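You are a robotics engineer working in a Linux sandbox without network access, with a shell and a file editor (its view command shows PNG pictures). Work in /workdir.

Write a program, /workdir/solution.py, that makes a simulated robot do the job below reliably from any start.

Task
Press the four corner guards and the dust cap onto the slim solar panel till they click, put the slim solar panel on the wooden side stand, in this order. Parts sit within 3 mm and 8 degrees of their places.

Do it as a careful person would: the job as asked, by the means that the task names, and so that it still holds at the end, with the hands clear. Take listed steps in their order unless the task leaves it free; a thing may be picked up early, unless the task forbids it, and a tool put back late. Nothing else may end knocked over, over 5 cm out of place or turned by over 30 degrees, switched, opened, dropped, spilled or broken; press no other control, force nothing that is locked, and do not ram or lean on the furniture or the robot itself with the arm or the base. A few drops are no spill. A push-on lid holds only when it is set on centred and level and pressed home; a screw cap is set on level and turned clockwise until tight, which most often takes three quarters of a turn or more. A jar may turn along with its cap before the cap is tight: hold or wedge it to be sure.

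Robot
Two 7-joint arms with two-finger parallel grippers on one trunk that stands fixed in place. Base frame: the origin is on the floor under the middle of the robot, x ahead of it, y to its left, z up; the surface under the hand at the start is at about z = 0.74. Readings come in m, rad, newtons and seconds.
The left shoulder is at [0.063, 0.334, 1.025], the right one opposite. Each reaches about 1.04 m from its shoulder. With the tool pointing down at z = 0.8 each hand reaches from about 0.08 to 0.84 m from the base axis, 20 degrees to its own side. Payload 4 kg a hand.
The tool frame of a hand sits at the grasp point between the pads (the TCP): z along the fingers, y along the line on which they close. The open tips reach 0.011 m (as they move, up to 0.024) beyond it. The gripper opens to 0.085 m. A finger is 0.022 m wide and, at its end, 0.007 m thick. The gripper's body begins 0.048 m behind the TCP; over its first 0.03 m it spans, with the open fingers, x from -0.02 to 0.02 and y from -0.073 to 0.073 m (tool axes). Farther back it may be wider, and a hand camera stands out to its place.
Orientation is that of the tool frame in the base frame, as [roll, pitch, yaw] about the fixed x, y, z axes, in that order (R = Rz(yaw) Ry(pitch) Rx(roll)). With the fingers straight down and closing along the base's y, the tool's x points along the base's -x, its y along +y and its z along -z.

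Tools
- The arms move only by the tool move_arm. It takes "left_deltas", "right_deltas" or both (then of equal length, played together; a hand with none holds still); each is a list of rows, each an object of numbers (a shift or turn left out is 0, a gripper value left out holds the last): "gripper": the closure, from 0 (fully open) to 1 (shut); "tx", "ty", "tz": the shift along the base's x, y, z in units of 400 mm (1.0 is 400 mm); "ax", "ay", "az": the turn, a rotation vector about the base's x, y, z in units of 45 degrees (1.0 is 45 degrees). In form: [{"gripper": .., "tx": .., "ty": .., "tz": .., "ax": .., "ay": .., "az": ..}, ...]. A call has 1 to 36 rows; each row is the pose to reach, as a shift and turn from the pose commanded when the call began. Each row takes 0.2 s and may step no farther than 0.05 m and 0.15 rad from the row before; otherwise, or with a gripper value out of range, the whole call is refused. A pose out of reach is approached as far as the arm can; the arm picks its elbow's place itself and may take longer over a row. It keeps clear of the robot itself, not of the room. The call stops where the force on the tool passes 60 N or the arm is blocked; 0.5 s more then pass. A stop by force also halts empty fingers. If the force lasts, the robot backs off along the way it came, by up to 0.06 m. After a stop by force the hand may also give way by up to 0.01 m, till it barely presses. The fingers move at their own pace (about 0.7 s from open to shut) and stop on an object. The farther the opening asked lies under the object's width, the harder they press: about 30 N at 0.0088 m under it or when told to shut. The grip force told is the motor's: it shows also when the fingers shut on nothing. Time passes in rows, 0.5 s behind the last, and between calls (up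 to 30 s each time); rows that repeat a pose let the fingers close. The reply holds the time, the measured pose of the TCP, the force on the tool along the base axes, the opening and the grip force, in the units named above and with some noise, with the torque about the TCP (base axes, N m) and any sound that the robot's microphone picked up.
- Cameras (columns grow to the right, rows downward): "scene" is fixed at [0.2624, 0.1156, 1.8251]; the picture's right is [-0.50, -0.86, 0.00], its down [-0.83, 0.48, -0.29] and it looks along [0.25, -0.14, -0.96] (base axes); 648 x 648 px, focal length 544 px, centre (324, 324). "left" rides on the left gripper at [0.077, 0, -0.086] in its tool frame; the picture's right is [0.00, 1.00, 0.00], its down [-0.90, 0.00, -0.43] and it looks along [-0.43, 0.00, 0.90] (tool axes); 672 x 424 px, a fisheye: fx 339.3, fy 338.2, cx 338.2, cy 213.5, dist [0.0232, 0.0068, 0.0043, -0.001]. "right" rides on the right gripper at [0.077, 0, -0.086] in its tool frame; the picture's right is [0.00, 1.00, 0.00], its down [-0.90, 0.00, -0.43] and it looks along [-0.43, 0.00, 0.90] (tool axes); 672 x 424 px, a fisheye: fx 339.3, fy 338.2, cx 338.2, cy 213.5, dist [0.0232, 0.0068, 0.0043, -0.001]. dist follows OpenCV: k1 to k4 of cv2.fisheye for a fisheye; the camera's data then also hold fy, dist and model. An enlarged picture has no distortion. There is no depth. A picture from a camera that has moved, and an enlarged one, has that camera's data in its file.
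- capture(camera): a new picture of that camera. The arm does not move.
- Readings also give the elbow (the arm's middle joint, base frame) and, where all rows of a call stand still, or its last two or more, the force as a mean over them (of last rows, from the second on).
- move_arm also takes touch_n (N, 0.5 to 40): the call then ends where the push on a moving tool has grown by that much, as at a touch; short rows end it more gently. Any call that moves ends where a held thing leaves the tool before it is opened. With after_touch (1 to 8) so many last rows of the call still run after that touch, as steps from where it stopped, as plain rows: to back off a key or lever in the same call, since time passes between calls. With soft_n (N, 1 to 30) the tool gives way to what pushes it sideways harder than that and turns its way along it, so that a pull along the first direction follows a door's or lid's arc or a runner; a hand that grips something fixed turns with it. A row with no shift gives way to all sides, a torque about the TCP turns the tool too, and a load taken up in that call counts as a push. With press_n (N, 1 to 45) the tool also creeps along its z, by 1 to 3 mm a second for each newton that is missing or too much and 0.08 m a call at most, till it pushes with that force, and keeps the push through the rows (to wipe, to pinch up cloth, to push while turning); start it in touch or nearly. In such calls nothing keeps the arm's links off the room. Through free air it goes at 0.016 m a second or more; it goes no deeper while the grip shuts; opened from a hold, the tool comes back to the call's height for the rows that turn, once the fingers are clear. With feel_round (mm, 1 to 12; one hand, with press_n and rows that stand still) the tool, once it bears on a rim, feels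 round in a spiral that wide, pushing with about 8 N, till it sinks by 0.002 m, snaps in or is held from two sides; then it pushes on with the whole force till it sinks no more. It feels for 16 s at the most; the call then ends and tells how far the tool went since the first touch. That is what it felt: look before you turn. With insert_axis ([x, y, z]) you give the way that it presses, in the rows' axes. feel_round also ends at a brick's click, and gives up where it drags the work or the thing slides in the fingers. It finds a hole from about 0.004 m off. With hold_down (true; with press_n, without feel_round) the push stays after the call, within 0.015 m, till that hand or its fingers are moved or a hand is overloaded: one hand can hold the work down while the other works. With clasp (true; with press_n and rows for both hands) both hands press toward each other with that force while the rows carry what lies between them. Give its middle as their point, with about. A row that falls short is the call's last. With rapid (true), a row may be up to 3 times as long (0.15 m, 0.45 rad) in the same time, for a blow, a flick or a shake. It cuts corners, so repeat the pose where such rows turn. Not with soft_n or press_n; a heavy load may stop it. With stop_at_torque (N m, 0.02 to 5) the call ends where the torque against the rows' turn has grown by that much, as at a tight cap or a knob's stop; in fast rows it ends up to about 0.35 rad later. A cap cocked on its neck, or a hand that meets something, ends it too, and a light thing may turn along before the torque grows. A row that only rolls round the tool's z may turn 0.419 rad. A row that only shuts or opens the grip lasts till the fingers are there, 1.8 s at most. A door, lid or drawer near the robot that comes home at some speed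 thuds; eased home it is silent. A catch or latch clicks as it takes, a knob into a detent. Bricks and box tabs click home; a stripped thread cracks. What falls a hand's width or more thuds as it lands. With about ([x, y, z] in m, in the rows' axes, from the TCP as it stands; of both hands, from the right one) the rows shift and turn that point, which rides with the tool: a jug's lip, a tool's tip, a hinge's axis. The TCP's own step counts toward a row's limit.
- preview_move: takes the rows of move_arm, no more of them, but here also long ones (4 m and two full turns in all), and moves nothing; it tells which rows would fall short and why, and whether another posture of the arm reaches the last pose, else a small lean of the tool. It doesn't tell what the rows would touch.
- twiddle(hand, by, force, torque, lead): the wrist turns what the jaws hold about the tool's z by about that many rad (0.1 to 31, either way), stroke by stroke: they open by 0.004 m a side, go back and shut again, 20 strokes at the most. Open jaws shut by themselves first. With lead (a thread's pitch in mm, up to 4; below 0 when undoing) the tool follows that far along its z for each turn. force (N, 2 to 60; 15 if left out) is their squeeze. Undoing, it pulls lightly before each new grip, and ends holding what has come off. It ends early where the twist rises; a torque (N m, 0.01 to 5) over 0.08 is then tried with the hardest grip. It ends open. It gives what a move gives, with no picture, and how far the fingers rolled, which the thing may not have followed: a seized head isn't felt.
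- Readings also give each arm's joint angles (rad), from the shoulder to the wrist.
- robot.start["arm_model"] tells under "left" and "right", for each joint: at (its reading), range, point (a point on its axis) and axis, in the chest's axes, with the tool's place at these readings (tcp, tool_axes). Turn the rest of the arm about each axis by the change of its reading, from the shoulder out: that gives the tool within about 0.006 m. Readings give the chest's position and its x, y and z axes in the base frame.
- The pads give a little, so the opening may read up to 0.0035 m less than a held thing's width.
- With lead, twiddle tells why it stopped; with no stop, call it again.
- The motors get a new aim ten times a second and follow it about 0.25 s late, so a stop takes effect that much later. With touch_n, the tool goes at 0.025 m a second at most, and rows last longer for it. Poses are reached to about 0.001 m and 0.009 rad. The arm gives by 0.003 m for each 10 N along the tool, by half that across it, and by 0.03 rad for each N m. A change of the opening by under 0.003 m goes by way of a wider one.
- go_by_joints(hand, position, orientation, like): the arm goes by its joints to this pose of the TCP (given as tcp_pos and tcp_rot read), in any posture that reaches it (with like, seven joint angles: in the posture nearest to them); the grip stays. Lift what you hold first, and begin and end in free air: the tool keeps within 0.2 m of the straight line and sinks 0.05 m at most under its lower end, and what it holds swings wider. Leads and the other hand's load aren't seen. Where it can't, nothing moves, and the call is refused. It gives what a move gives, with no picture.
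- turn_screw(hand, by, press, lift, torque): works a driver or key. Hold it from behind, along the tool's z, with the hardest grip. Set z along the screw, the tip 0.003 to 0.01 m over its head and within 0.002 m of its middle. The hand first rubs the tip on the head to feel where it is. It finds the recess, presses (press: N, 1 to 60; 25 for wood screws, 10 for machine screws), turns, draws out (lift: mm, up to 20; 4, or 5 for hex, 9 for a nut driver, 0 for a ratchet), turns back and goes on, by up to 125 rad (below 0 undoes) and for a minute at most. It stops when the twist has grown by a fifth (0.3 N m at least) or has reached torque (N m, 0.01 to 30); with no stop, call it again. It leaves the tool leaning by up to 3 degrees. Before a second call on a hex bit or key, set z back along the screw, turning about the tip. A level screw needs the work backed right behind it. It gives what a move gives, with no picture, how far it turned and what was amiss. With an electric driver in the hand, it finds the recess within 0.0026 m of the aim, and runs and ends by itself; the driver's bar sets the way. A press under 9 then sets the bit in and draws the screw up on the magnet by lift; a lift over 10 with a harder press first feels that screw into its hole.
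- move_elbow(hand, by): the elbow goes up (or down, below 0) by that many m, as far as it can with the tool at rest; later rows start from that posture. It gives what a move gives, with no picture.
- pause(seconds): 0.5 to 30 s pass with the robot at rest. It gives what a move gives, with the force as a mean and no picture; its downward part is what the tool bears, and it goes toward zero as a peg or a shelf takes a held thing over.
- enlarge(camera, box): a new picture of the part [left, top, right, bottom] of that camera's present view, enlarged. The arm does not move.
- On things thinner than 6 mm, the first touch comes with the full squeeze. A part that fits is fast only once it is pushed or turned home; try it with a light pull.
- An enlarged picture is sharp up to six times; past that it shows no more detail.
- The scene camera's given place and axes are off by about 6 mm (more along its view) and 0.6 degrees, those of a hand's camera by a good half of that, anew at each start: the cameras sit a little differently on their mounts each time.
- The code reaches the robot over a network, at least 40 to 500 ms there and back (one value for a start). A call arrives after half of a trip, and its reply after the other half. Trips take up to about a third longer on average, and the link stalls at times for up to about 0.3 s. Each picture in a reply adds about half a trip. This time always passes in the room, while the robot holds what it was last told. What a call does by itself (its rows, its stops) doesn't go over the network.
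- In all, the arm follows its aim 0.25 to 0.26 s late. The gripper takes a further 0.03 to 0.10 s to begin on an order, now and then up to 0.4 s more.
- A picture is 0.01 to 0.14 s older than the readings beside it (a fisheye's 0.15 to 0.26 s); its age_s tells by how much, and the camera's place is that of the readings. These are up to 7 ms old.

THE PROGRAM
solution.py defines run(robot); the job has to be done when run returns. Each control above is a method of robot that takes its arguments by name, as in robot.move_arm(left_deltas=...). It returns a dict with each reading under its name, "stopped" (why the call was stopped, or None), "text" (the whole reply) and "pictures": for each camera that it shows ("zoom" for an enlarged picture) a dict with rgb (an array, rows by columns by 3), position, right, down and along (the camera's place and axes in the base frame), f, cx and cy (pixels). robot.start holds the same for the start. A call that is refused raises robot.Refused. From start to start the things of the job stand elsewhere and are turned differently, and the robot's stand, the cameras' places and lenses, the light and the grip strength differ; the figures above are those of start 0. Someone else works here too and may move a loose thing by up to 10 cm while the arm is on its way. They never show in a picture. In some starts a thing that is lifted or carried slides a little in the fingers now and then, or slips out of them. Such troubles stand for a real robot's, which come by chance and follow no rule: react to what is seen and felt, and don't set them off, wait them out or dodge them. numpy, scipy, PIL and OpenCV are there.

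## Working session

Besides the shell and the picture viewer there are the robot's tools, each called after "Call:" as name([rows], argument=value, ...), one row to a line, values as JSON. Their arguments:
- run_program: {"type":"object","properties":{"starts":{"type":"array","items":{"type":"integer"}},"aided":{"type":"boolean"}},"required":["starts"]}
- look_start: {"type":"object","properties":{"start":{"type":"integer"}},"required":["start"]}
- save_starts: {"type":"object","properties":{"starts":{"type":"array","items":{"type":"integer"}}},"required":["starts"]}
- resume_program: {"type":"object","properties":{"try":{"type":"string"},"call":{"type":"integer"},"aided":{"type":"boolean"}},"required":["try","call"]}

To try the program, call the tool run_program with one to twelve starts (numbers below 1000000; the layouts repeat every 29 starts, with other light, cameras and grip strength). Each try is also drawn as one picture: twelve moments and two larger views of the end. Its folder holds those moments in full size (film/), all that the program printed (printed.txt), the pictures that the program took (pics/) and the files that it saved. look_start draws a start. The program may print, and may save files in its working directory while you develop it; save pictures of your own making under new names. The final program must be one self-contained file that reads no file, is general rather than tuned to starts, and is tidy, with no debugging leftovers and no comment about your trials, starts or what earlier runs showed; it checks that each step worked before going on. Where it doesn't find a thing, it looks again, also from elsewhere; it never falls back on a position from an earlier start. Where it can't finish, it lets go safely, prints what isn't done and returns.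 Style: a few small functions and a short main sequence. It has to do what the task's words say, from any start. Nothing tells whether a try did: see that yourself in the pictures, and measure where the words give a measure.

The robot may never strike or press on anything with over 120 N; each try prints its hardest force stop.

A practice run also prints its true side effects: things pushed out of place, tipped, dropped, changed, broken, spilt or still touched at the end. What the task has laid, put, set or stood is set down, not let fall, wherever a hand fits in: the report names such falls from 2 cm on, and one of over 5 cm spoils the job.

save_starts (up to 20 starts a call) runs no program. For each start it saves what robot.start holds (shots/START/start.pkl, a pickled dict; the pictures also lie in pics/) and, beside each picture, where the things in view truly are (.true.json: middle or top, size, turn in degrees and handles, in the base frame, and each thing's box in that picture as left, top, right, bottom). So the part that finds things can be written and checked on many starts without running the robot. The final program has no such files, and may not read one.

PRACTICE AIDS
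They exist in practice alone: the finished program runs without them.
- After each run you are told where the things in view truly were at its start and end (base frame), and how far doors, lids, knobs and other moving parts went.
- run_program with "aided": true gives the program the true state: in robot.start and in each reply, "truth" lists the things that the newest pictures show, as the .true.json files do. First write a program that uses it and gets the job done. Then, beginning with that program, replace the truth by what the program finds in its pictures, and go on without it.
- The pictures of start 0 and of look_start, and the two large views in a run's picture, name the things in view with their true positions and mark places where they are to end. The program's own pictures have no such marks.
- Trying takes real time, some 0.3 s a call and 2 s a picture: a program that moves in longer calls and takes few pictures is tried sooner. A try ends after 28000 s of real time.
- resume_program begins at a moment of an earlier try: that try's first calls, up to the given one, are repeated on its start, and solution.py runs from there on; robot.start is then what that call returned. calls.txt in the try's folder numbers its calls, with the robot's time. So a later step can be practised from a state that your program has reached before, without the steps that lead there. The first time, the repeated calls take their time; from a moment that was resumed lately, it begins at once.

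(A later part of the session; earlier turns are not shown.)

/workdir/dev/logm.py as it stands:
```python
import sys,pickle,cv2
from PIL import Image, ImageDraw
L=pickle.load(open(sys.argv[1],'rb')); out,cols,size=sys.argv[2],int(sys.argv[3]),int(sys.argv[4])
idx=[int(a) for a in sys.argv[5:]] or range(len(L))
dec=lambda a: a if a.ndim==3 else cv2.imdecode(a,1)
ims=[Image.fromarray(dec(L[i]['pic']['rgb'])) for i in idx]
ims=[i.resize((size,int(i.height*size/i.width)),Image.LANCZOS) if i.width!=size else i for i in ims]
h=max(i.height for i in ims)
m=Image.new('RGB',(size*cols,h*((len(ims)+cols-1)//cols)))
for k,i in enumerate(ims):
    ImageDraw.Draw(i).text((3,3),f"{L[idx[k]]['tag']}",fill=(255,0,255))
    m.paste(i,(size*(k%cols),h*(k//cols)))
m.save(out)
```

Call:
run_program(starts=[79,82,500,512,83,84,85,86,87,88,89,90])

```text
start 79: the program ran to its end; ended at 386 s after 250 calls; force stops 0; side effects: none; picture: runs/032_start79/film.png
truly, at the start (base frame, m): corner guard middle [0.511, 0.206, 0.754], turned 142.0 degrees; corner guard middle [0.566, 0.327, 0.754], turned -96.0 degrees; corner guard middle [0.817, 0.291, 0.754], turned -110.0 degrees; corner guard middle [0.421, -0.08, 0.754], turned -128.0 degrees; dust cap middle [0.436, 0.159, 0.748], turned -69.0 degrees; slim solar panel middle [0.563, 0.071, 0.757], turned 175.0 degrees; wooden side stand top [0.568, -0.247, 0.764], turned -90.0 degrees; leaflet middle [0.836, 0.01, 0.873], turned -92.0 degrees; spring plunger middle [0.518, -0.497, 0.773], turned -90.0 degrees; spring plunger middle [0.568, -0.497, 0.773], turned -90.0 degrees; spring plunger middle [0.468, -0.497, 0.773], turned -90.0 degrees; spring plunger middle [0.618, -0.497, 0.773], turned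 -90.0 degrees
truly, at the end (base frame, m): corner guard middle [0.55, -0.118, 0.784], turned 90.0 degrees; corner guard middle [0.586, -0.118, 0.784], turned 0.0 degrees; corner guard middle [0.586, -0.375, 0.784], turned -90.0 degrees; corner guard middle [0.551, -0.376, 0.784], turned 180.0 degrees; dust cap middle [0.569, -0.335, 0.791], turned -66.0 degrees; slim solar panel middle [0.568, -0.247, 0.777], turned -90.0 degrees; wooden side stand top [0.568, -0.247, 0.764], turned -90.0 degrees; spring plunger middle [0.468, -0.497, 0.773], turned -90.0 degrees; spring plunger middle [0.518, -0.497, 0.773], turned -90.0 degrees; spring plunger middle [0.568, -0.497, 0.773], turned -90.0 degrees; plunger holder middle [0.568, -0.497, 0.748], turned -90.0 degrees; spring plunger middle [0.618, -0.497, 0.773], turned -90.0 degrees; union nut middle [0.453, -0.646, 0.747], turned 90.0 degrees; spring plunger middle [0.668, -0.497, 0.773], turned -90.0 degrees; union nut middle [0.461, -0.713, 0.747], turned 90.0 degrees
13s #5 go_by_joints left [-0.236, 0.202, -0.073, 1.457, 0.017, 1.482, -0.023] None
380s #247 pic33 Done: all five parts have clicked in, and the panel lies on the stand.

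start 82: the program ran to its end; ended at 265 s after 196 calls; force stops 0; side effects: none; picture: runs/032_start82/film.png
truly, at the start (base frame, m): corner guard middle [0.486, 0.124, 0.754], turned 131.0 degrees; corner guard middle [0.465, 0.211, 0.754], turned -149.0 degrees; corner guard middle [0.467, -0.048, 0.754], turned -118.0 degrees; corner guard middle [0.429, 0.143, 0.754], turned -136.0 degrees; dust cap middle [0.735, 0.157, 0.748], turned -75.0 degrees; slim solar panel middle [0.608, 0.048, 0.777], turned -90.0 degrees; wooden side stand top [0.568, -0.297, 0.764], turned -90.0 degrees
truly, at the end (base frame, m): corner guard middle [0.55, -0.426, 0.784], turned 179.0 degrees; corner guard middle [0.553, -0.169, 0.784], turned 90.0 degrees; corner guard middle [0.586, -0.427, 0.784], turned -91.0 degrees; corner guard middle [0.589, -0.169, 0.784], turned -1.0 degrees; dust cap middle [0.568, -0.386, 0.791], turned -75.0 degrees; slim solar panel middle [0.569, -0.298, 0.777], turned -91.0 degrees; wooden side stand top [0.568, -0.297, 0.764], turned -90.0 degrees; spring plunger middle [0.468, -0.547, 0.773], turned -90.0 degrees; spring plunger middle [0.518, -0.547, 0.773], turned -90.0 degrees; spring plunger middle [0.568, -0.547, 0.773], turned -90.0 degrees; plunger holder middle [0.568, -0.547, 0.748], turned -90.0 degrees; spring plunger middle [0.618, -0.547, 0.773], turned -90.0 degrees; spring plunger middle [0.668, -0.547, 0.773], turned -90.0 degrees; union nut middle [0.453, -0.696, 0.747], turned 90.0 degrees
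260s #193 pic30 Done: all five parts have clicked in, and the panel lies on the stand.

start 500: the program ran to its end; ended at 364 s after 218 calls; force stops 0; side effects: none; picture: runs/032_start500/film.png
truly, at the start (base frame, m): corner guard middle [0.533, 0.082, 0.754], turned 167.0 degrees; corner guard middle [0.624, 0.327, 0.754], turned -67.0 degrees; corner guard middle [0.504, -0.161, 0.754], turned 82.0 degrees; corner guard middle [0.451, 0.146, 0.754], turned 9.0 degrees; dust cap middle [0.503, 0.213, 0.748], turned -144.0 degrees; slim solar panel middle [0.658, 0.098, 0.777], turned -90.0 degrees; wooden side stand top [0.618, -0.247, 0.764], turned -90.0 degrees
truly, at the end (base frame, m): corner guard middle [0.637, -0.376, 0.784], turned -90.0 degrees; corner guard middle [0.636, -0.119, 0.784], turned 1.0 degrees; corner guard middle [0.601, -0.376, 0.784], turned -179.0 degrees; corner guard middle [0.601, -0.119, 0.784], turned 90.0 degrees; dust cap middle [0.619, -0.336, 0.791], turned -143.0 degrees; slim solar panel middle [0.619, -0.248, 0.777], turned -90.0 degrees; wooden side stand top [0.618, -0.247, 0.764], turned -90.0 degrees; spring plunger middle [0.518, -0.497, 0.773], turned -90.0 degrees; spring plunger middle [0.568, -0.497, 0.773], turned -90.0 degrees; spring plunger middle [0.618, -0.497, 0.773], turned -90.0 degrees; plunger holder middle [0.618, -0.497, 0.748], turned -90.0 degrees; union nut middle [0.503, -0.646, 0.747], turned 90.0 degrees; spring plunger middle [0.668, -0.497, 0.773], turned -90.0 degrees; spring plunger middle [0.718, -0.497, 0.773], turned -90.0 degrees; union nut middle [0.511, -0.713, 0.747], turned 90.0 degrees
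11s #4 go_by_joints left [-0.269, 0.204, -0.112, 1.456, 0.023, 1.484, -0.035] None
97s #41 pic12 Looking again: the fingers missed the corner guard.
167s #76 feel True
359s #215 pic37 Done: all five parts have clicked in, and the panel lies on the stand.

start 512: the program ran to its end; ended at 425 s after 263 calls; force stops 0; side effects: none; picture: runs/032_start512/film.png
truly, at the start (base frame, m): corner guard middle [0.532, 0.311, 0.754], turned 43.0 degrees; corner guard middle [0.602, 0.38, 0.754], turned -43.0 degrees; corner guard middle [0.491, 0.223, 0.754], turned -174.0 degrees; corner guard middle [0.755, 0.275, 0.754], turned -37.0 degrees; dust cap middle [0.558, 0.231, 0.748], turned -100.0 degrees; slim solar panel middle [0.612, 0.1, 0.757], turned -173.0 degrees; wooden side stand top [0.618, -0.247, 0.764], turned -90.0 degrees
truly, at the end (base frame, m): corner guard middle [0.637, -0.118, 0.784], turned 0.0 degrees; corner guard middle [0.601, -0.119, 0.784], turned 90.0 degrees; corner guard middle [0.637, -0.376, 0.784], turned -90.0 degrees; corner guard middle [0.602, -0.376, 0.784], turned -180.0 degrees; dust cap middle [0.619, -0.159, 0.791], turned 169.0 degrees; slim solar panel middle [0.619, -0.247, 0.777], turned 90.0 degrees; wooden side stand top [0.618, -0.247, 0.764], turned -90.0 degrees; spring plunger middle [0.518, -0.497, 0.773], turned -90.0 degrees; spring plunger middle [0.568, -0.497, 0.773], turned -90.0 degrees; spring plunger middle [0.618, -0.497, 0.773], turned -90.0 degrees; plunger holder middle [0.618, -0.497, 0.748], turned -90.0 degrees; union nut middle [0.503, -0.646, 0.747], turned 90.0 degrees; spring plunger middle [0.668, -0.497, 0.773], turned -90.0 degrees; spring plunger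 middle [0.718, -0.497, 0.773], turned -90.0 degrees; union nut middle [0.511, -0.713, 0.747], turned 90.0 degrees
14s #5 go_by_joints left [-0.248, 0.204, -0.086, 1.456, 0.017, 1.487, -0.026] None
131s #55 pic14 Looking again: the fingers missed the corner guard.
419s #260 pic39 Done: all five parts have clicked in, and the panel lies on the stand.

start 83: the program ran to its end; ended at 304 s after 222 calls; force stops 0; side effects: none; picture: runs/032_start83/film.png
truly, at the start (base frame, m): corner guard middle [0.524, 0.292, 0.754], turned 45.0 degrees; corner guard middle [0.4, 0.369, 0.754], turned -156.0 degrees; corner guard middle [0.363, 0.015, 0.754], turned -147.0 degrees; corner guard middle [0.557, 0.356, 0.754], turned 70.0 degrees; dust cap middle [0.44, 0.171, 0.748], turned -64.0 degrees; slim solar panel middle [0.647, 0.187, 0.756], turned -80.0 degrees; wooden side stand top [0.518, -0.247, 0.764], turned -90.0 degrees; black plug middle [0.654, 0.644, 0.746], turned -90.0 degrees
truly, at the end (base frame, m): corner guard middle [0.5, -0.375, 0.784], turned 180.0 degrees; corner guard middle [0.5, -0.118, 0.784], turned 89.0 degrees; corner guard middle [0.535, -0.375, 0.784], turned -90.0 degrees; corner guard middle [0.536, -0.118, 0.784], turned -1.0 degrees; dust cap middle [0.518, -0.335, 0.791], turned -64.0 degrees; slim solar panel middle [0.518, -0.247, 0.777], turned -90.0 degrees; wooden side stand top [0.518, -0.247, 0.764], turned -90.0 degrees; spring plunger middle [0.418, -0.497, 0.773], turned -90.0 degrees; spring plunger middle [0.468, -0.497, 0.773], turned -90.0 degrees; spring plunger middle [0.518, -0.497, 0.773], turned -90.0 degrees; spring plunger middle [0.568, -0.497, 0.773], turned -90.0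 degrees; plunger holder middle [0.518, -0.497, 0.748], turned -90.0 degrees; spring plunger middle [0.618, -0.497, 0.773], turned -90.0 degrees; union nut middle [0.403, -0.646, 0.747], turned 90.0 degrees; union nut middle [0.411, -0.713, 0.747], turned 90.0 degrees
299s #219 pic32 Done: all five parts have clicked in, and the panel lies on the stand.

start 84: the program ran to its end; ended at 343 s after 253 calls; force stops 0; side effects: none; picture: runs/032_start84/film.png
truly, at the start (base frame, m): corner guard middle [0.552, 0.203, 0.754], turned 110.0 degrees; corner guard middle [0.468, -0.049, 0.754], turned 149.0 degrees; corner guard middle [0.76, -0.048, 0.754], turned 25.0 degrees; corner guard middle [0.745, 0.147, 0.754], turned -54.0 degrees; dust cap middle [0.517, 0.011, 0.748], turned -174.0 degrees; slim solar panel middle [0.658, -0.002, 0.777], turned -90.0 degrees; wooden side stand top [0.618, -0.347, 0.764], turned -90.0 degrees
truly, at the end (base frame, m): corner guard middle [0.6, -0.217, 0.784], turned 90.0 degrees; corner guard middle [0.637, -0.474, 0.784], turned -90.0 degrees; corner guard middle [0.601, -0.474, 0.784], turned -180.0 degrees; corner guard middle [0.636, -0.217, 0.784], turned 0.0 degrees; dust cap middle [0.619, -0.433, 0.791], turned -173.0 degrees; slim solar panel middle [0.619, -0.345, 0.777], turned -90.0 degrees; wooden side stand top [0.618, -0.347, 0.764], turned -90.0 degrees; spring plunger middle [0.518, -0.597, 0.773], turned -90.0 degrees; spring plunger middle [0.568, -0.597, 0.773], turned -90.0 degrees; spring plunger middle [0.618, -0.597, 0.773], turned -90.0 degrees; plunger holder middle [0.618, -0.597, 0.748], turned -90.0 degrees; spring plunger middle [0.668, -0.597, 0.773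], turned -90.0 degrees; union nut middle [0.503, -0.746, 0.747], turned 90.0 degrees
338s #250 pic32 Done: all five parts have clicked in, and the panel lies on the stand.

start 85: the program ran to its end; ended at 300 s after 209 calls; force stops 0; side effects: none; picture: runs/032_start85/film.png
truly, at the start (base frame, m): corner guard middle [0.595, 0.244, 0.754], turned -143.0 degrees; corner guard middle [0.562, 0.304, 0.754], turned 159.0 degrees; corner guard middle [0.743, 0.101, 0.754], turned -17.0 degrees; corner guard middle [0.444, 0.078, 0.754], turned -171.0 degrees; dust cap middle [0.412, -0.025, 0.748], turned 58.0 degrees; slim solar panel middle [0.608, 0.048, 0.777], turned -90.0 degrees; wooden side stand top [0.568, -0.297, 0.764], turned -90.0 degrees; leaflet middle [0.903, -0.007, 0.873], turned -96.0 degrees
truly, at the end (base frame, m): corner guard middle [0.553, -0.168, 0.784], turned 90.0 degrees; corner guard middle [0.588, -0.168, 0.784], turned 0.0 degrees; corner guard middle [0.588, -0.425, 0.784], turned -90.0 degrees; corner guard middle [0.553, -0.425, 0.784], turned 180.0 degrees; dust cap middle [0.571, -0.385, 0.791], turned 57.0 degrees; slim solar panel middle [0.571, -0.297, 0.777], turned -90.0 degrees; wooden side stand top [0.568, -0.297, 0.764], turned -90.0 degrees; spring plunger middle [0.468, -0.547, 0.773], turned -90.0 degrees; spring plunger middle [0.518, -0.547, 0.773], turned -90.0 degrees; spring plunger middle [0.568, -0.547, 0.773], turned -90.0 degrees; plunger holder middle [0.568, -0.547, 0.748], turned -90.0 degrees; spring plunger middle [0.618, -0.547, 0.773], turned -90.0 degrees; spring plunger middle [0.668, -0.547, 0.773], turned -90.0 degrees; union nut middle [0.453, -0.696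, 0.747], turned 90.0 degrees
295s #206 pic31 Done: all five parts have clicked in, and the panel lies on the stand.

start 86: the program ran to its end; ended at 320 s after 232 calls; force stops 0; side effects: none; picture: runs/032_start86/film.png
truly, at the start (base frame, m): corner guard middle [0.388, 0.05, 0.754], turned 9.0 degrees; corner guard middle [0.592, 0.157, 0.754], turned -166.0 degrees; corner guard middle [0.701, 0.135, 0.754], turned -161.0 degrees; corner guard middle [0.458, -0.243, 0.754], turned 178.0 degrees; dust cap middle [0.693, 0.007, 0.748], turned -117.0 degrees; slim solar panel middle [0.494, -0.08, 0.756], turned -7.0 degrees; wooden side stand top [0.568, -0.397, 0.764], turned -90.0 degrees
truly, at the end (base frame, m): corner guard middle [0.588, -0.527, 0.784], turned -90.0 degrees; corner guard middle [0.586, -0.269, 0.784], turned 0.0 degrees; corner guard middle [0.551, -0.269, 0.784], turned 90.0 degrees; corner guard middle [0.553, -0.527, 0.784], turned -180.0 degrees; dust cap middle [0.57, -0.486, 0.791], turned -86.0 degrees; slim solar panel middle [0.569, -0.398, 0.777], turned -90.0 degrees; wooden side stand top [0.568, -0.397, 0.764], turned -90.0 degrees; spring plunger middle [0.468, -0.647, 0.773], turned -90.0 degrees; spring plunger middle [0.518, -0.647, 0.773], turned -90.0 degrees; spring plunger middle [0.568, -0.647, 0.773], turned -90.0 degrees; plunger holder middle [0.568, -0.647, 0.748], turned -90.0 degrees; spring plunger middle [0.618, -0.647, 0.773], turned -90.0 degrees; black plug middle [0.704, 0.494, 0.746], turned -90.0 degrees; spring plunger middle [0.668, -0.647, 0.773], turned -90.0 degrees
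315s #229 pic33 Done: all five parts have clicked in, and the panel lies on the stand.

start 87: the program ran to its end; ended at 380 s after 263 calls; force stops 0; side effects: none; picture: runs/032_start87/film.png
truly, at the start (base frame, m): corner guard middle [0.451, 0.119, 0.754], turned 29.0 degrees; corner guard middle [0.811, 0.245, 0.754], turned -11.0 degrees; corner guard middle [0.435, 0.209, 0.754], turned 117.0 degrees; corner guard middle [0.377, -0.033, 0.754], turned 56.0 degrees; dust cap middle [0.442, -0.124, 0.748], turned 173.0 degrees; slim solar panel middle [0.609, 0.047, 0.757], turned 58.0 degrees; wooden side stand top [0.518, -0.347, 0.764], turned -90.0 degrees; black plug middle [0.654, 0.544, 0.746], turned -90.0 degrees
truly, at the end (base frame, m): corner guard middle [0.537, -0.218, 0.784], turned 0.0 degrees; corner guard middle [0.535, -0.476, 0.784], turned -90.0 degrees; corner guard middle [0.501, -0.218, 0.784], turned 90.0 degrees; corner guard middle [0.5, -0.476, 0.784], turned 180.0 degrees; dust cap middle [0.519, -0.259, 0.791], turned 170.0 degrees; slim solar panel middle [0.518, -0.347, 0.777], turned 90.0 degrees; wooden side stand top [0.518, -0.347, 0.764], turned -90.0 degrees; spring plunger middle [0.418, -0.597, 0.773], turned -90.0 degrees; spring plunger middle [0.468, -0.597, 0.773], turned -90.0 degrees; spring plunger middle [0.518, -0.597, 0.773], turned -90.0 degrees; spring plunger middle [0.568, -0.597, 0.773], turned -90.0 degrees; plunger holder middle [0.518, -0.597, 0.748], turned -90.0 degrees; spring plunger middle [0.618, -0.597, 0.773], turned -90.0 degrees; black plug middle [0.654, 0.544, 0.746], turned -90.0 degrees; union nut middle [0.403, -0.746, 0.747], turned 90.0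 degrees
104s #56 pic14 Looking again: the fingers missed the corner guard.
375s #260 pic40 Done: all five parts have clicked in, and the panel lies on the stand.

start 88: the program ran to its end; ended at 647 s after 346 calls; force stops 0; side effects: none; picture: runs/032_start88/film.png
truly, at the start (base frame, m): corner guard middle [0.661, 0.204, 0.754], turned 114.0 degrees; corner guard middle [0.407, -0.044, 0.754], turned 109.0 degrees; corner guard middle [0.602, 0.21, 0.754], turned 154.0 degrees; corner guard middle [0.36, -0.178, 0.754], turned -53.0 degrees; dust cap middle [0.413, -0.129, 0.748], turned 104.0 degrees; slim solar panel middle [0.592, -0.035, 0.757], turned -57.0 degrees; wooden side stand top [0.518, -0.347, 0.764], turned -90.0 degrees
truly, at the end (base frame, m): corner guard middle [0.536, -0.219, 0.784], turned 0.0 degrees; corner guard middle [0.501, -0.477, 0.784], turned 180.0 degrees; corner guard middle [0.5, -0.219, 0.784], turned 91.0 degrees; corner guard middle [0.537, -0.476, 0.784], turned -90.0 degrees; dust cap middle [0.519, -0.436, 0.791], turned 16.0 degrees; slim solar panel middle [0.518, -0.348, 0.777], turned -90.0 degrees; wooden side stand top [0.518, -0.347, 0.764], turned -90.0 degrees; spring plunger middle [0.418, -0.597, 0.773], turned -90.0 degrees; spring plunger middle [0.468, -0.597, 0.773], turned -90.0 degrees; spring plunger middle [0.518, -0.597, 0.773], turned -90.0 degrees; spring plunger middle [0.568, -0.597, 0.773], turned -90.0 degrees; plunger holder middle [0.518, -0.597, 0.748], turned -90.0 degrees; spring plunger middle [0.618, -0.597, 0.773], turned -90.0 degrees; black plug middle [0.654, 0.544, 0.746], turned -90.0 degrees; union nut middle [0.403, -0.746, 0.747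], turned 90.0 degrees
112s #49 pic14 Looking again: the fingers missed the corner guard.
327s #190 pic33 Looking again: the right arm stopped short: stopped in row 1 (right hand): the held thing left the tool; the commanded pose is now the measured one.
522s #272 go_by_joints right [-0.279, 0.204, -0.129, 1.457, 0.03, 1.482, -0.009] None
641s #343 pic53 Done: all five parts have clicked in, and the panel lies on the stand.

start 89: the program ran to its end; ended at 289 s after 194 calls; force stops 0; side effects: none; picture: runs/032_start89/film.png
truly, at the start (base frame, m): corner guard middle [0.668, 0.135, 0.754], turned -163.0 degrees; corner guard middle [0.375, -0.002, 0.754], turned 137.0 degrees; corner guard middle [0.428, 0.112, 0.754], turned -40.0 degrees; corner guard middle [0.406, 0.213, 0.754], turned 152.0 degrees; dust cap middle [0.347, 0.073, 0.748], turned -33.0 degrees; slim solar panel middle [0.558, 0.098, 0.777], turned -90.0 degrees; wooden side stand top [0.518, -0.247, 0.764], turned -90.0 degrees; leaflet middle [0.837, -0.016, 0.873], turned -80.0 degrees
truly, at the end (base frame, m): corner guard middle [0.501, -0.119, 0.784], turned 90.0 degrees; corner guard middle [0.537, -0.376, 0.784], turned -90.0 degrees; corner guard middle [0.502, -0.376, 0.784], turned 180.0 degrees; corner guard middle [0.537, -0.119, 0.784], turned 1.0 degrees; dust cap middle [0.52, -0.335, 0.791], turned -28.0 degrees; slim solar panel middle [0.519, -0.247, 0.777], turned -90.0 degrees; wooden side stand top [0.518, -0.247, 0.764], turned -90.0 degrees; spring plunger middle [0.418, -0.497, 0.773], turned -90.0 degrees; spring plunger middle [0.468, -0.497, 0.773], turned -90.0 degrees; spring plunger middle [0.518, -0.497, 0.773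], turned -90.0 degrees; spring plunger middle [0.568, -0.497, 0.773], turned -90.0 degrees; plunger holder middle [0.518, -0.497, 0.748], turned -90.0 degrees; spring plunger middle [0.618, -0.497, 0.773], turned -90.0 degrees; union nut middle [0.403, -0.646, 0.747], turned 90.0 degrees; union nut middle [0.411, -0.713, 0.747], turned 90.0 degrees
243s #164 feel True
284s #191 pic30 Done: all five parts have clicked in, and the panel lies on the stand.

start 90: the program ran to its end; ended at 416 s after 275 calls; force stops 0; side effects: none; picture: runs/032_start90/film.png
truly, at the start (base frame, m): corner guard middle [0.563, 0.132, 0.754], turned -19.0 degrees; corner guard middle [0.546, 0.2, 0.754], turned 53.0 degrees; corner guard middle [0.766, 0.213, 0.754], turned -128.0 degrees; corner guard middle [0.546, 0.028, 0.754], turned -133.0 degrees; dust cap middle [0.845, 0.104, 0.748], turned 45.0 degrees; slim solar panel middle [0.658, -0.002, 0.777], turned -90.0 degrees; wooden side stand top [0.618, -0.347, 0.764], turned -90.0 degrees
truly, at the end (base frame, m): corner guard middle [0.601, -0.219, 0.784], turned 89.0 degrees; corner guard middle [0.637, -0.22, 0.784], turned 0.0 degrees; corner guard middle [0.601, -0.477, 0.784], turned 180.0 degrees; corner guard middle [0.636, -0.477, 0.784], turned -90.0 degrees; dust cap middle [0.619, -0.436, 0.791], turned -15.0 degrees; slim solar panel middle [0.619, -0.348, 0.777], turned -90.0 degrees; wooden side stand top [0.618, -0.347, 0.764], turned -90.0 degrees; spring plunger middle [0.518, -0.597, 0.773], turned -90.0 degrees; spring plunger middle [0.568, -0.597, 0.773], turned -90.0 degrees; spring plunger middle [0.618, -0.597, 0.773], turned -90.0 degrees; plunger holder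 middle [0.618, -0.597, 0.748], turned -90.0 degrees; spring plunger middle [0.668, -0.597, 0.773], turned -90.0 degrees
11s #4 go_by_joints left [-0.272, 0.204, -0.119, 1.456, 0.026, 1.485, -0.037] None
91s #38 pic12 Looking again: the fingers missed the corner guard.
411s #272 pic39 Done: all five parts have clicked in, and the panel lies on the stand.
```

```bash
cd /workdir; grep -v fit_panel runs/032_start88/trace.txt | grep -v ' pattern' | awk '$1+0>=310 && $1+0<=560' | grep 'q \[\|\*\*\*\|picked\|find_\|set_aside\|joints\|survey' | cut -c1-190
```

```text
317s #183    mv r 18 [ 448.7 -152.   853.4] [180.    0.2 121.8] F [-1.1, -0.5, 0.3] w 0.0396 0.1 q [-0.2, 0.8, -1.0, 1.8, 0.8, 1.0, 1.0]  
317s #184 find_upright dust cap [ 413.2 -128.7  740. ][0. 0. 0.] 0.152 tilt 0 low 740.0
320s #185    mv r 6 [ 413.5 -128.6  833.1] [-180.     0.2   90. ] F [0.3, 1.1, -0.5] w 0.0311 0.0 q [-0.0, 0.7, -0.8, 1.9, 0.7, 0.8, 0.4]  
326s #189 picked right dust cap [ 413.2 -128.7  740. ][0. 0. 0.] grasp [ 0.  0. 28.][180.   0.  90.]
327s #190    mv r 6 [ 413.5 -129.6  836.5] [-180.     0.3   90. ] F [-0.1, -0.6, -0.7] w 0.0002 16.2 q [-0.0, 0.7, -0.8, 1.9, 0.7, 0.8, 0.4] stopped in row 1 (right hand): the held thing lef
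333s #193    mv r 14 [ 527.9 -279.5 1149.1] [-179.9    0.1 -179.8] F [0.4, 0.0, -0.1] w 0.0851 0.1 q [-0.5, 0.7, -1.4, 1.0, 0.7, 1.9, 2.5]  
340s #194    mv l 32 [ 529.6  280.1 1150.7] [ 180.     0.1 -179.9] F [-0.2, 0.4, 0.6] w 0.0853 0.1 q [-0.4, 0.5, -0.9, 1.0, 0.4, 1.8, 2.7]  
349s #197    mv l 36 [ 549.8  359.6 1120.5] [180.    0.4  89.9] F [-0.4, 0.1, -0.5] w 0.0043 0.0 q [-0.0, 0.4, 0.1, 1.1, -0.0, 1.6, -1.5]  
357s #198    mv r 36 [ 549.2 -358.1 1120. ] [-179.9   -0.1  -89.9] F [0.3, -0.3, 0.0] w 0.0058 0.2 q [-0.2, 0.5, -0.3, 1.1, 0.1, 1.6, -1.6]  
357s #200 survey [('dus', [345.0, -134.0])]
368s #201    mv l 7 [ 419.7  448.6 1080.7] [-180.     0.3  102.2] F [-0.2, -0.1, -0.3] w 0.0043 0.2 q [-0.2, 0.2, 0.1, 1.6, -0.0, 1.4, -1.4]  
371s #202    mv r 14 [533.2  40.  942.8] [-179.9    0.1   -0.9] F [-1.1, -0.6, -0.1] w 0.0852 0.1 q [0.4, 0.9, -0.7, 1.0, 0.5, 1.4, -1.0]  
374s #205 find_panel [552.8  -3.9 779.7][ -1.3   0.1 -91.4]
377s #206    mv r 10 [346.3 -84.9 853. ] [-179.9    0.1  -56.8] F [0.6, -0.6, 0.4] w 0.04 0.1 q [0.4, 0.5, -0.4, 2.0, 0.3, 0.7, -2.0]  
377s #207 find_upright dust cap [ 343.2 -133.   740. ][0. 0. 0.] 0.176 tilt 0 low 740.0
381s #208    mv r 13 [ 418.9 -447.9 1079.5] [-179.9   -0.3 -131.6] F [-0.2, -0.4, -1.3] w 0.04 0.0 q [-0.3, 0.2, 0.0, 1.6, 0.0, 1.4, -2.0]  
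389s #209    mv l 36 [ 329.8 -155.1  834.1] [ 179.9   42.7 -120.2] F [-0.1, -0.5, 0.4] w 0.0304 0.0 q [1.2, 1.3, -0.6, 0.7, 1.0, 1.9, 0.6]  
395s #213 picked left dust cap [ 343.2 -133.   755.8][180.   0.   0.] grasp [ -5.1   8.8 -11.2][ -0.  -42.5 120. ]
400s #214    mv l 18 [439.5  13.1 828.9] [-179.3  -57.2  -90.6] F [-0.2, -0.4, -0.5] w 0.0184 21.1 q [-0.6, 1.4, -1.3, 2.1, 1.2, 0.3, 0.5]  
405s #218    mv l 7 [439.9  13.8 762.4] [-179.3  -57.5  -90.5] F [0.8, 0.4, 1.5] w 0.0184 20.9 q [-0.6, 1.5, -1.1, 2.0, 1.3, 0.2, 0.5] stopped in row 6 (left hand): the force on the tool cha
409s #220 set_aside left [439.2  14.2 831.9][-179.8  -57.   -90.1]
411s #221    mv l 10 [465.8  39.8 854.2] [179.9   0.2 -87.5] F [-0.3, 0.6, 0.0] w 0.0406 0.0 q [0.0, 1.0, -1.1, 1.6, 0.9, 1.2, 0.2]  
411s #222 find_upright dust cap [442.3 -25.5 740. ][0. 0. 0.] 0.196 tilt 0 low 740.0
415s #223    mv l 12 [429.2 -47.3 834.6] [-180.    42.8 -120.1] F [0.3, -0.6, 0.5] w 0.0306 0.0 q [0.8, 1.2, -0.8, 1.1, 1.1, 1.8, 0.5]  
422s #228 picked left dust cap [442.3 -25.5 755.8][180.   0.   0.] grasp [ -5.1   8.8 -11.2][ -0.  -42.5 120. ]
429s #229    mv l 27 [433.1 -11.6 828.2] [-179.6  -56.9   59.6] F [0.8, 0.8, -0.2] w 0.0182 20.7 q [1.1, 1.1, -0.2, 1.2, 0.9, 1.7, -2.6]  
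434s #233    mv l 7 [433.5 -11.1 762.4] [-179.7  -57.    59.6] F [0.1, 1.0, 0.4] w 0.0182 21.0 q [1.1, 1.3, -0.2, 1.1, 0.9, 1.6, -2.6] stopped in row 6 (left hand): the force on the tool cha
437s #235 set_aside left [433.1 -10.9 832.1][-179.7  -57.    59.6]
443s #236    mv l 28 [466.1  39.7 854.1] [-179.8   -0.1  -87.2] F [-0.7, 0.7, -0.6] w 0.0392 0.0 q [0.0, 1.0, -1.1, 1.6, 0.9, 1.2, 0.2]  
443s #237 find_upright dust cap [448.7  10.4 740. ][0. 0. 0.] 0.875 tilt 0 low 740.0
445s #239 find_tumbled dust cap [445.3   3.  750.4][-96.2  -4.7 -25. ] 0.093 tilt 96 low 739.7
451s #240    mv l 24 [442.6  -2.2 835.3] [-179.7  -18.1   64.3] F [-0.8, -0.4, 0.3] w 0.0301 0.0 q [0.7, 0.8, -0.4, 1.5, 0.6, 1.2, -2.4]  
458s #245 picked left dust cap [445.3   3.  750.4][-96.2  -4.7 -25. ] grasp [  1.5 -17.8  -0.4][  0.  -65.4 -85.3]
462s #246    mv l 11 [431.1  -6.5 832.4] [-179.9  -57.1   34.5] F [0.6, -0.4, -0.9] w 0.019 21.1 q [1.2, 1.0, -0.2, 1.6, 1.1, 1.3, -2.6]  
469s #252    mv l 7 [431.1  -5.6 762.5] [180.  -57.1  34.5] F [-0.1, 0.2, 1.1] w 0.019 20.2 q [1.2, 1.1, -0.1, 1.6, 1.1, 1.2, -2.7] stopped in row 7 (left hand): the force on the tool change
472s #254 set_aside left [430.6  -5.8 831.8][-180.   -57.    34.6]
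478s #255    mv l 25 [465.6  39.5 855.3] [-179.8    0.1  -87.2] F [0.4, -0.4, -0.5] w 0.04 0.1 q [0.1, 0.9, -1.0, 1.6, 0.8, 1.1, 0.3]  
478s #256 find_upright dust cap [468.9  20.5 740. ][0. 0. 0.] 0.181 tilt 0 low 740.0
482s #257    mv l 14 [ 419.3  449.1 1079.9] [-179.9    0.5    2.8] F [0.8, -0.6, -0.2] w 0.04 0.2 q [-1.0, 0.3, -0.9, 1.5, 0.2, 1.4, 0.0]  
490s #258    mv r 36 [443.4 -23.  863.5] [157.   29.7 109.4] F [0.0, 0.3, -0.2] w 0.0309 0.1 q [0.7, 0.8, -0.6, 1.8, 1.2, 1.2, 0.1]  
492s #259    mv r 7 [446.7  35.1 834.2] [180.   42.1 150.1] F [0.8, -1.0, 0.5] w 0.0309 0.0 q [0.8, 0.9, -0.6, 1.6, 1.3, 1.4, 0.6]  
500s #264 picked right dust cap [468.9  20.5 755.8][180.   0.   0.] grasp [ -8.8  -5.1 -11.2][   0.   -42.5 -150. ]
505s #265    mv r 21 [438.8 -10.5 826.9] [179.9 -57.6  90.4] F [0.0, -0.4, 0.2] w 0.0187 20.6 q [-0.4, 1.1, -0.8, 2.1, 1.9, -0.4, -0.4]  
509s #268    mv r 7 [439.4 -10.9 762. ] [179.8 -57.9  90.5] F [0.8, 0.1, 0.6] w 0.0187 21.1 q [-0.4, 1.3, -0.8, 2.0, 1.8, -0.3, -0.2] stopped in row 6 (right hand): the force on the tool cha
512s #270 set_aside right [439.6 -11.7 832.4][179.9 -57.3  90.4]
514s #271    mv r 7 [ 447.8  -11.1 1100.4] [180.  -57.2  90.2] F [-0.3, 1.2, 0.5] w 0.0294 0.0 q [-0.3, 0.4, -0.7, 1.8, 2.2, -1.0, -1.3]  
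522s #272 go_by_joints right [-0.279, 0.204, -0.129, 1.457, 0.03, 1.482, -0.009] None
525s #273    mv r 7 [ 419.9 -450.6 1080.4] [-179.7   -0.1  -42.1] F [-0.1, -0.4, -0.7] w 0.0294 0.0 q [-0.3, 0.2, -0.0, 1.6, -0.0, 1.4, -0.4]  
528s #274    mv l 14 [464.8  38.5 855.3] [-179.9    0.5  -87.3] F [0.1, 0.3, 0.7] w 0.04 0.0 q [0.1, 0.9, -1.0, 1.6, 0.8, 1.1, 0.3]  
528s #275 find_upright dust cap [436.9  13.1 740. ][0. 0. 0.] 0.791 tilt 0 low 740.0
530s #277 find_tumbled dust cap [436.9   5.  749.7][ 97.1 -10.  178.6] 0.132 tilt 97 low 738.9
535s #278    mv l 16 [ 419.3  449.1 1080.8] [180.    0.5   5.4] F [0.4, -0.3, -0.5] w 0.0849 0.1 q [-1.0, 0.3, -0.9, 1.5, 0.2, 1.4, 0.0]  
540s #279    mv r 24 [436.9  45.  835.1] [-179.8   39.6   89.5] F [-0.1, -1.2, -0.2] w 0.0314 0.1 q [0.9, 1.2, -0.4, 0.7, 0.7, 1.9, 0.4]  
547s #284 picked right dust cap [436.9   5.  749.7][ 97.1 -10.  178.6] grasp [ 3.5 19.9 23.7][-180.   -57.3 -100.1]
553s #285    mv r 24 [426.   12.4 833.4] [-179.5  -57.2  -40.5] F [-0.3, -0.7, 0.2] w 0.0181 20.9 q [1.4, 1.0, 0.2, 1.5, 0.8, 1.2, -2.5]  
556s #287    mv r 7 [424.9  12.5 763.6] [-179.6  -57.2  -40.4] F [0.0, -0.4, 0.6] w 0.0181 20.9 q [1.4, 1.1, 0.2, 1.5, 0.8, 1.1, -2.5] stopped in row 7 (right hand): the force on the tool ch
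560s #289 set_aside right [425.2  12.3 832.4][-179.6  -57.1  -40.4]
```

View /workdir/runs/032_start88/film.png

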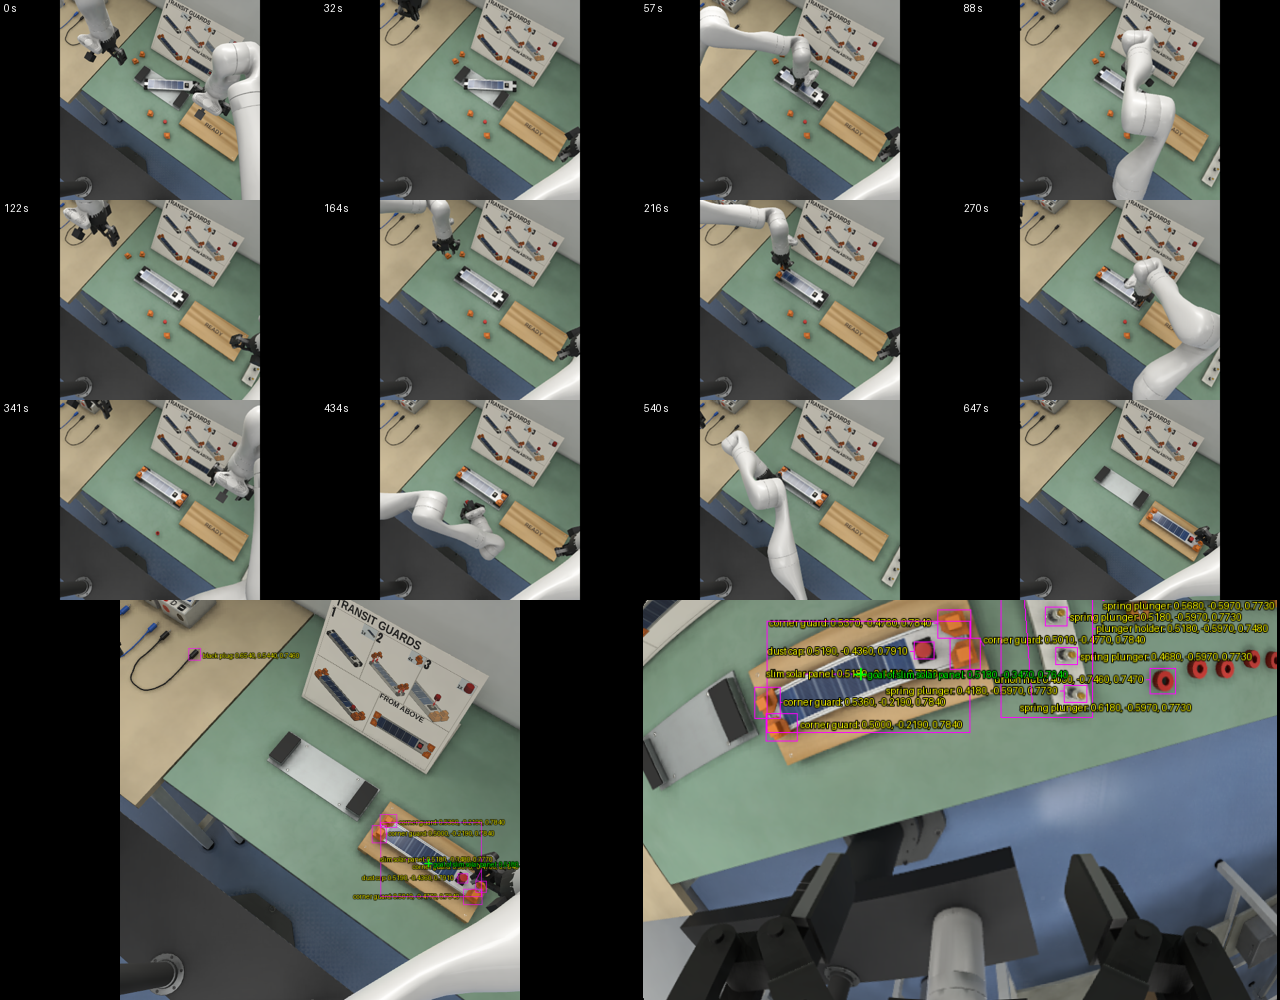

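```bash
cd /workdir; grep ' look ' runs/032_start88/trace.txt | awk '$1+0>=310 && $1+0<=600' | awk '{printf "%s:%s ", $1, $4}'; python3 dev/logm.py runs/032_start88/log.pkl v/a.png 4 320 33 40 41 42 43 44 45 46 47 48 49 50
```

```text
317s:33 340s:34 340s:35 357s:36 357s:37 371s:38 374s:39 377s:40 411s:41 443s:42 445s:43 478s:44 528s:45 530s:46 568s:47 581s:48 583s:49 
```

View /workdir/v/a.png

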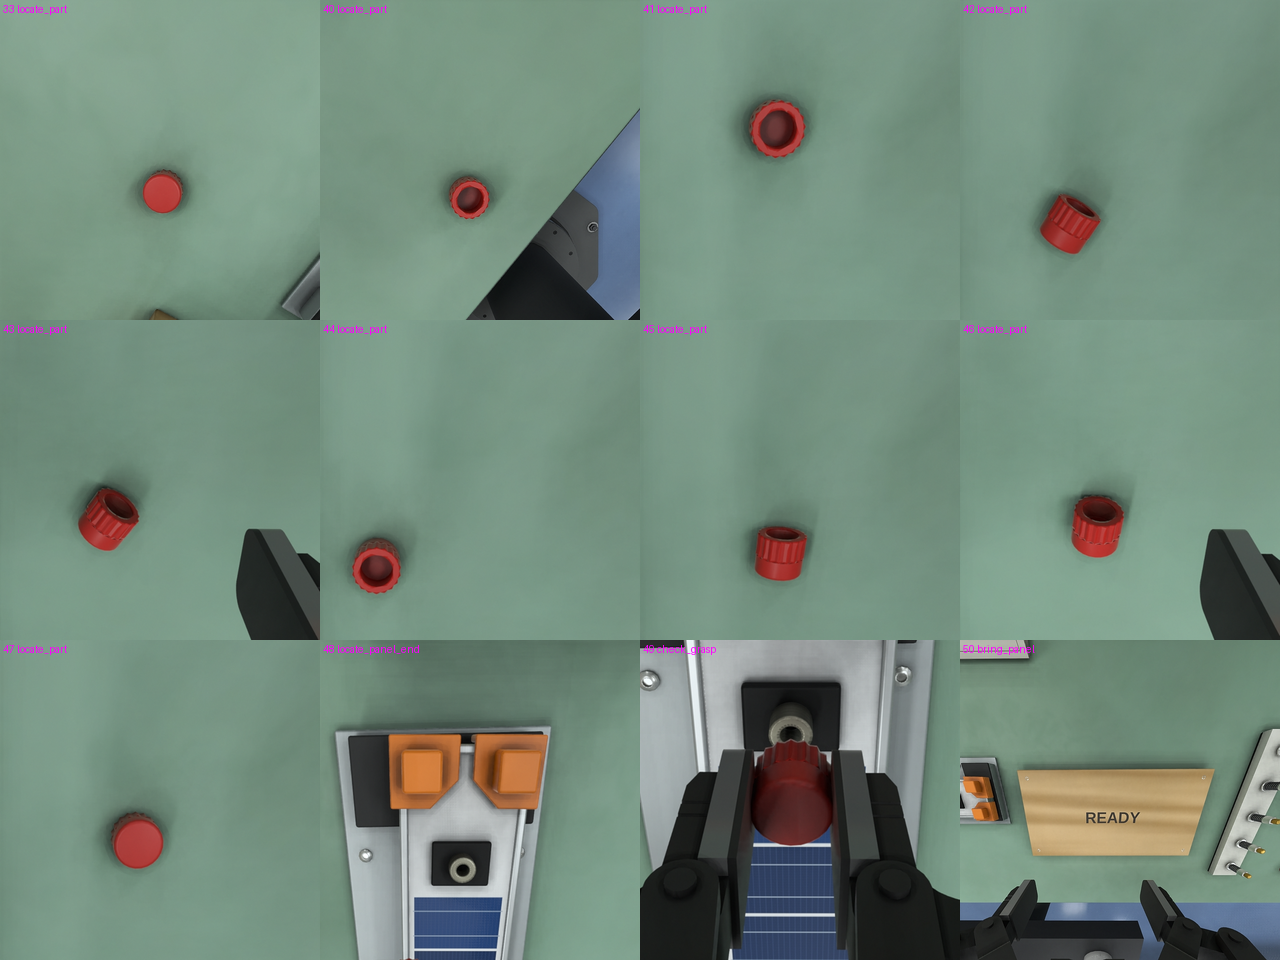

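```bash
cd /workdir; ls runs/032_start85 runs/032_start85/film | head -40; grep -v fit_panel runs/032_start85/trace.txt | tail -32 | cut -c1-170
```

```text
runs/032_start85:
calls.txt
film
film.png
log.pkl
pics
printed.txt
solution.py
trace.txt

runs/032_start85/film:
00_0s.png
01_22s.png
02_47s.png
03_71s.png
04_88s.png
05_104s.png
06_133s.png
07_156s.png
08_185s.png
09_221s.png
10_261s.png
11_300s.png
260s #185    mv r 1 [608.4 -38.  811. ] [-180.     0.1   89.8] F [-3.0, -3.4, 11.9] w 0.0186 29.7 q   
260s #185 press dust cap True
262s #186    mv r 2 [608.2 -38.  811. ] [-179.9    0.    89.8] F [0.0, 0.0, -0.5] w 0.0285 0.0 q   
263s #187    mv r 3 [608.6 -37.  833.5] [-180.     0.    89.8] F [0.2, -0.3, 0.6] w 0.0285 0.1 q   
266s #188    mv r 14 [ 543.7 -300.5  941.8] [-179.9   -0.1    0.1] F [0.5, 0.3, -0.1] w 0.0852 0.1 q [0.1, 0.5, 0.0, 1.5, -0.0, 1.1, -0.1]  
266s #189   look 28 f 312
266s #189  pattern [ 570. -296.  764.][  0.   0. -90.] 0.99
270s #190    mv r 11 [585.2  49.1 958.1] [-180.     0.     0.1] F [0.4, 0.4, 0.8] w 0.0852 0.1 q [0.6, 0.9, -0.0, 0.7, 0.0, 1.5, -0.6]  
270s #191   look 29 f 487
270s #191 find_panel [608.9  50.1 779.9][ -1.6   0.1 -90.1]
274s #192    mv r 14 [609.1  49.5 832.1] [180.    0.1  90. ] F [0.7, 0.1, 0.5] w 0.0766 0.1 q [0.5, 1.1, -0.3, 0.8, 0.3, 1.3, 0.8]  
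276s #193    mv r 2 [609.   49.5 807.2] [180.    0.2  90. ] F [-0.7, 0.4, 0.1] w 0.0766 0.0 q   
277s #194    mv r 5 [608.5  49.8 784.5] [-179.9    0.2   90. ] F [0.2, -0.1, 0.2] w 0.0766 0.1 q   
279s #195    mv r 2 [608.6  49.6 785.9] [-179.9    0.2   90. ] F [-2.0, 0.1, 0.2] w 0.058 29.5 q   
280s #196    mv r 2 [609.9  49.7 802.5] [180.    0.1  90. ] F [-0.1, 0.0, -3.6] w 0.058 29.7 q   
280s #196 picked right solar panel [608.9  50.1 780. ][  0.    0.  -90.1] grasp [-0.   0.   5.5][180.   0. 180.]
283s #197    mv r 11 [ 568.9 -297.2  801. ] [-179.9    0.1   90. ] F [-0.4, 0.0, -2.9] w 0.058 29.6 q [-0.1, 0.8, -0.3, 1.6, 0.3, 0.8, 1.3]  
283s #198    mv r 1 [ 570.3 -296.2  801.2] [-179.9    0.1   90. ] F [1.0, 0.0, -2.9] w 0.058 29.1 q   
284s #199    mv r 1 [ 569.9 -296.3  799.8] [-179.9    0.1   90. ] F [0.3, -1.1, -3.1] w 0.058 29.3 q   
286s #200    mv r 7 [ 570.6 -296.5  785.8] [-179.9    0.2   90. ] F [0.0, -0.6, -2.5] w 0.058 29.0 q [-0.1, 0.8, -0.3, 1.6, 0.3, 0.8, 1.2] stopped in row 7 (right hand): 
288s #201    mv r 2 [ 570.7 -296.4  785.8] [-179.9    0.1   90. ] F [-0.2, -0.1, 0.0] w 0.0684 0.1 q   
289s #202    mv r 4 [ 570.2 -296.6  833.2] [180.    0.2  90. ] F [0.0, 0.2, 0.0] w 0.0684 0.0 q   
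293s #203    mv r 14 [ 547.  -296.3  942. ] [180.   -0.2  -0.1] F [0.0, -0.2, 0.2] w 0.0851 0.1 q [0.1, 0.5, 0.0, 1.5, -0.0, 1.1, -0.1]  
293s #204   look 30 f 314
293s #204  pattern [ 568. -296.  764.][  0.   0. -90.] 0.99
295s #205    mv r 3 [ 546.6 -296.2  958.3] [180.   -0.2   0. ] F [-0.3, -0.6, 0.9] w 0.0851 0.1 q   
295s #206   look 31 f 490
295s #206 find_panel [ 570.9 -296.1  779.8][ -1.7   0.2 -90.1]
*** 295s #206 pic31 Done: all five parts have clicked in, and the panel lies on the stand.
297s #207    mv l 2 [ 421.3  449.4 1079.6] [-179.9    0.   -16.2] F [0.5, 0.0, -0.6] w 0.0362 0.0 q   
298s #208    mv r 2 [ 546.5 -296.2  958.2] [180.   -0.2   0. ] F [0.4, -0.1, 0.7] w 0.0851 0.1 q   
300s #209    mv r 8 [ 420.7 -451.  1079.9] [-179.9    0.1  -20.7] F [-0.3, 0.2, 0.9] w 0.0851 0.1 q [-0.2, 0.2, 0.2, 1.6, -0.0, 1.4, 0.0]  
```

```bash
cd /workdir; cat dev/lib.py | head -60; du -sh runs; ls -d runs/029* runs/032* | wc -l
```

```text
import sys,pickle,json,time,glob
exec(open('/workdir/dev/final.py').read())
np.set_printoptions(suppress=True,linewidth=200)
class A:
    def __init__(s,l): s.correction=l.get('corr',np.eye(4)); s.mount=l['mount']; s.width=l['w']; s.balance=l.get('balance',np.ones(3,np.float32))
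PAL=np.array([(0,0,0),(0,140,0),(230,230,230),(70,70,70),(0,60,255),(200,170,100),(255,120,0),(255,0,60)],np.uint8)
def load(run):
    L=pickle.load(open(glob.glob(f'/workdir/runs/{run}/log.pkl')[0],'rb'))
    for l in L:
        if l['pic']['rgb'].ndim<3: l['pic']['rgb']=cv2.imdecode(l['pic']['rgb'],1)
    return L
def view(l): return View(l['pic'],A(l))
def tr(s):
    th={}
    for c in ['scene','left','right']:
        for t in json.load(open(f'/workdir/shots/{s%29}/pics/000_{c}.true.json'))['things']: th[(t['name'],tuple(t.get('centre',t.get('top'))))]=t
    return list(th.values())
def show(T):
    if T is None: return 'None'
    return f"{(T[:3,3]*1000).round(1)}{np.degrees(Rotation.from_matrix(T[:3,:3]).as_euler('xyz')).round(1)}"
4.5G	runs
24
```

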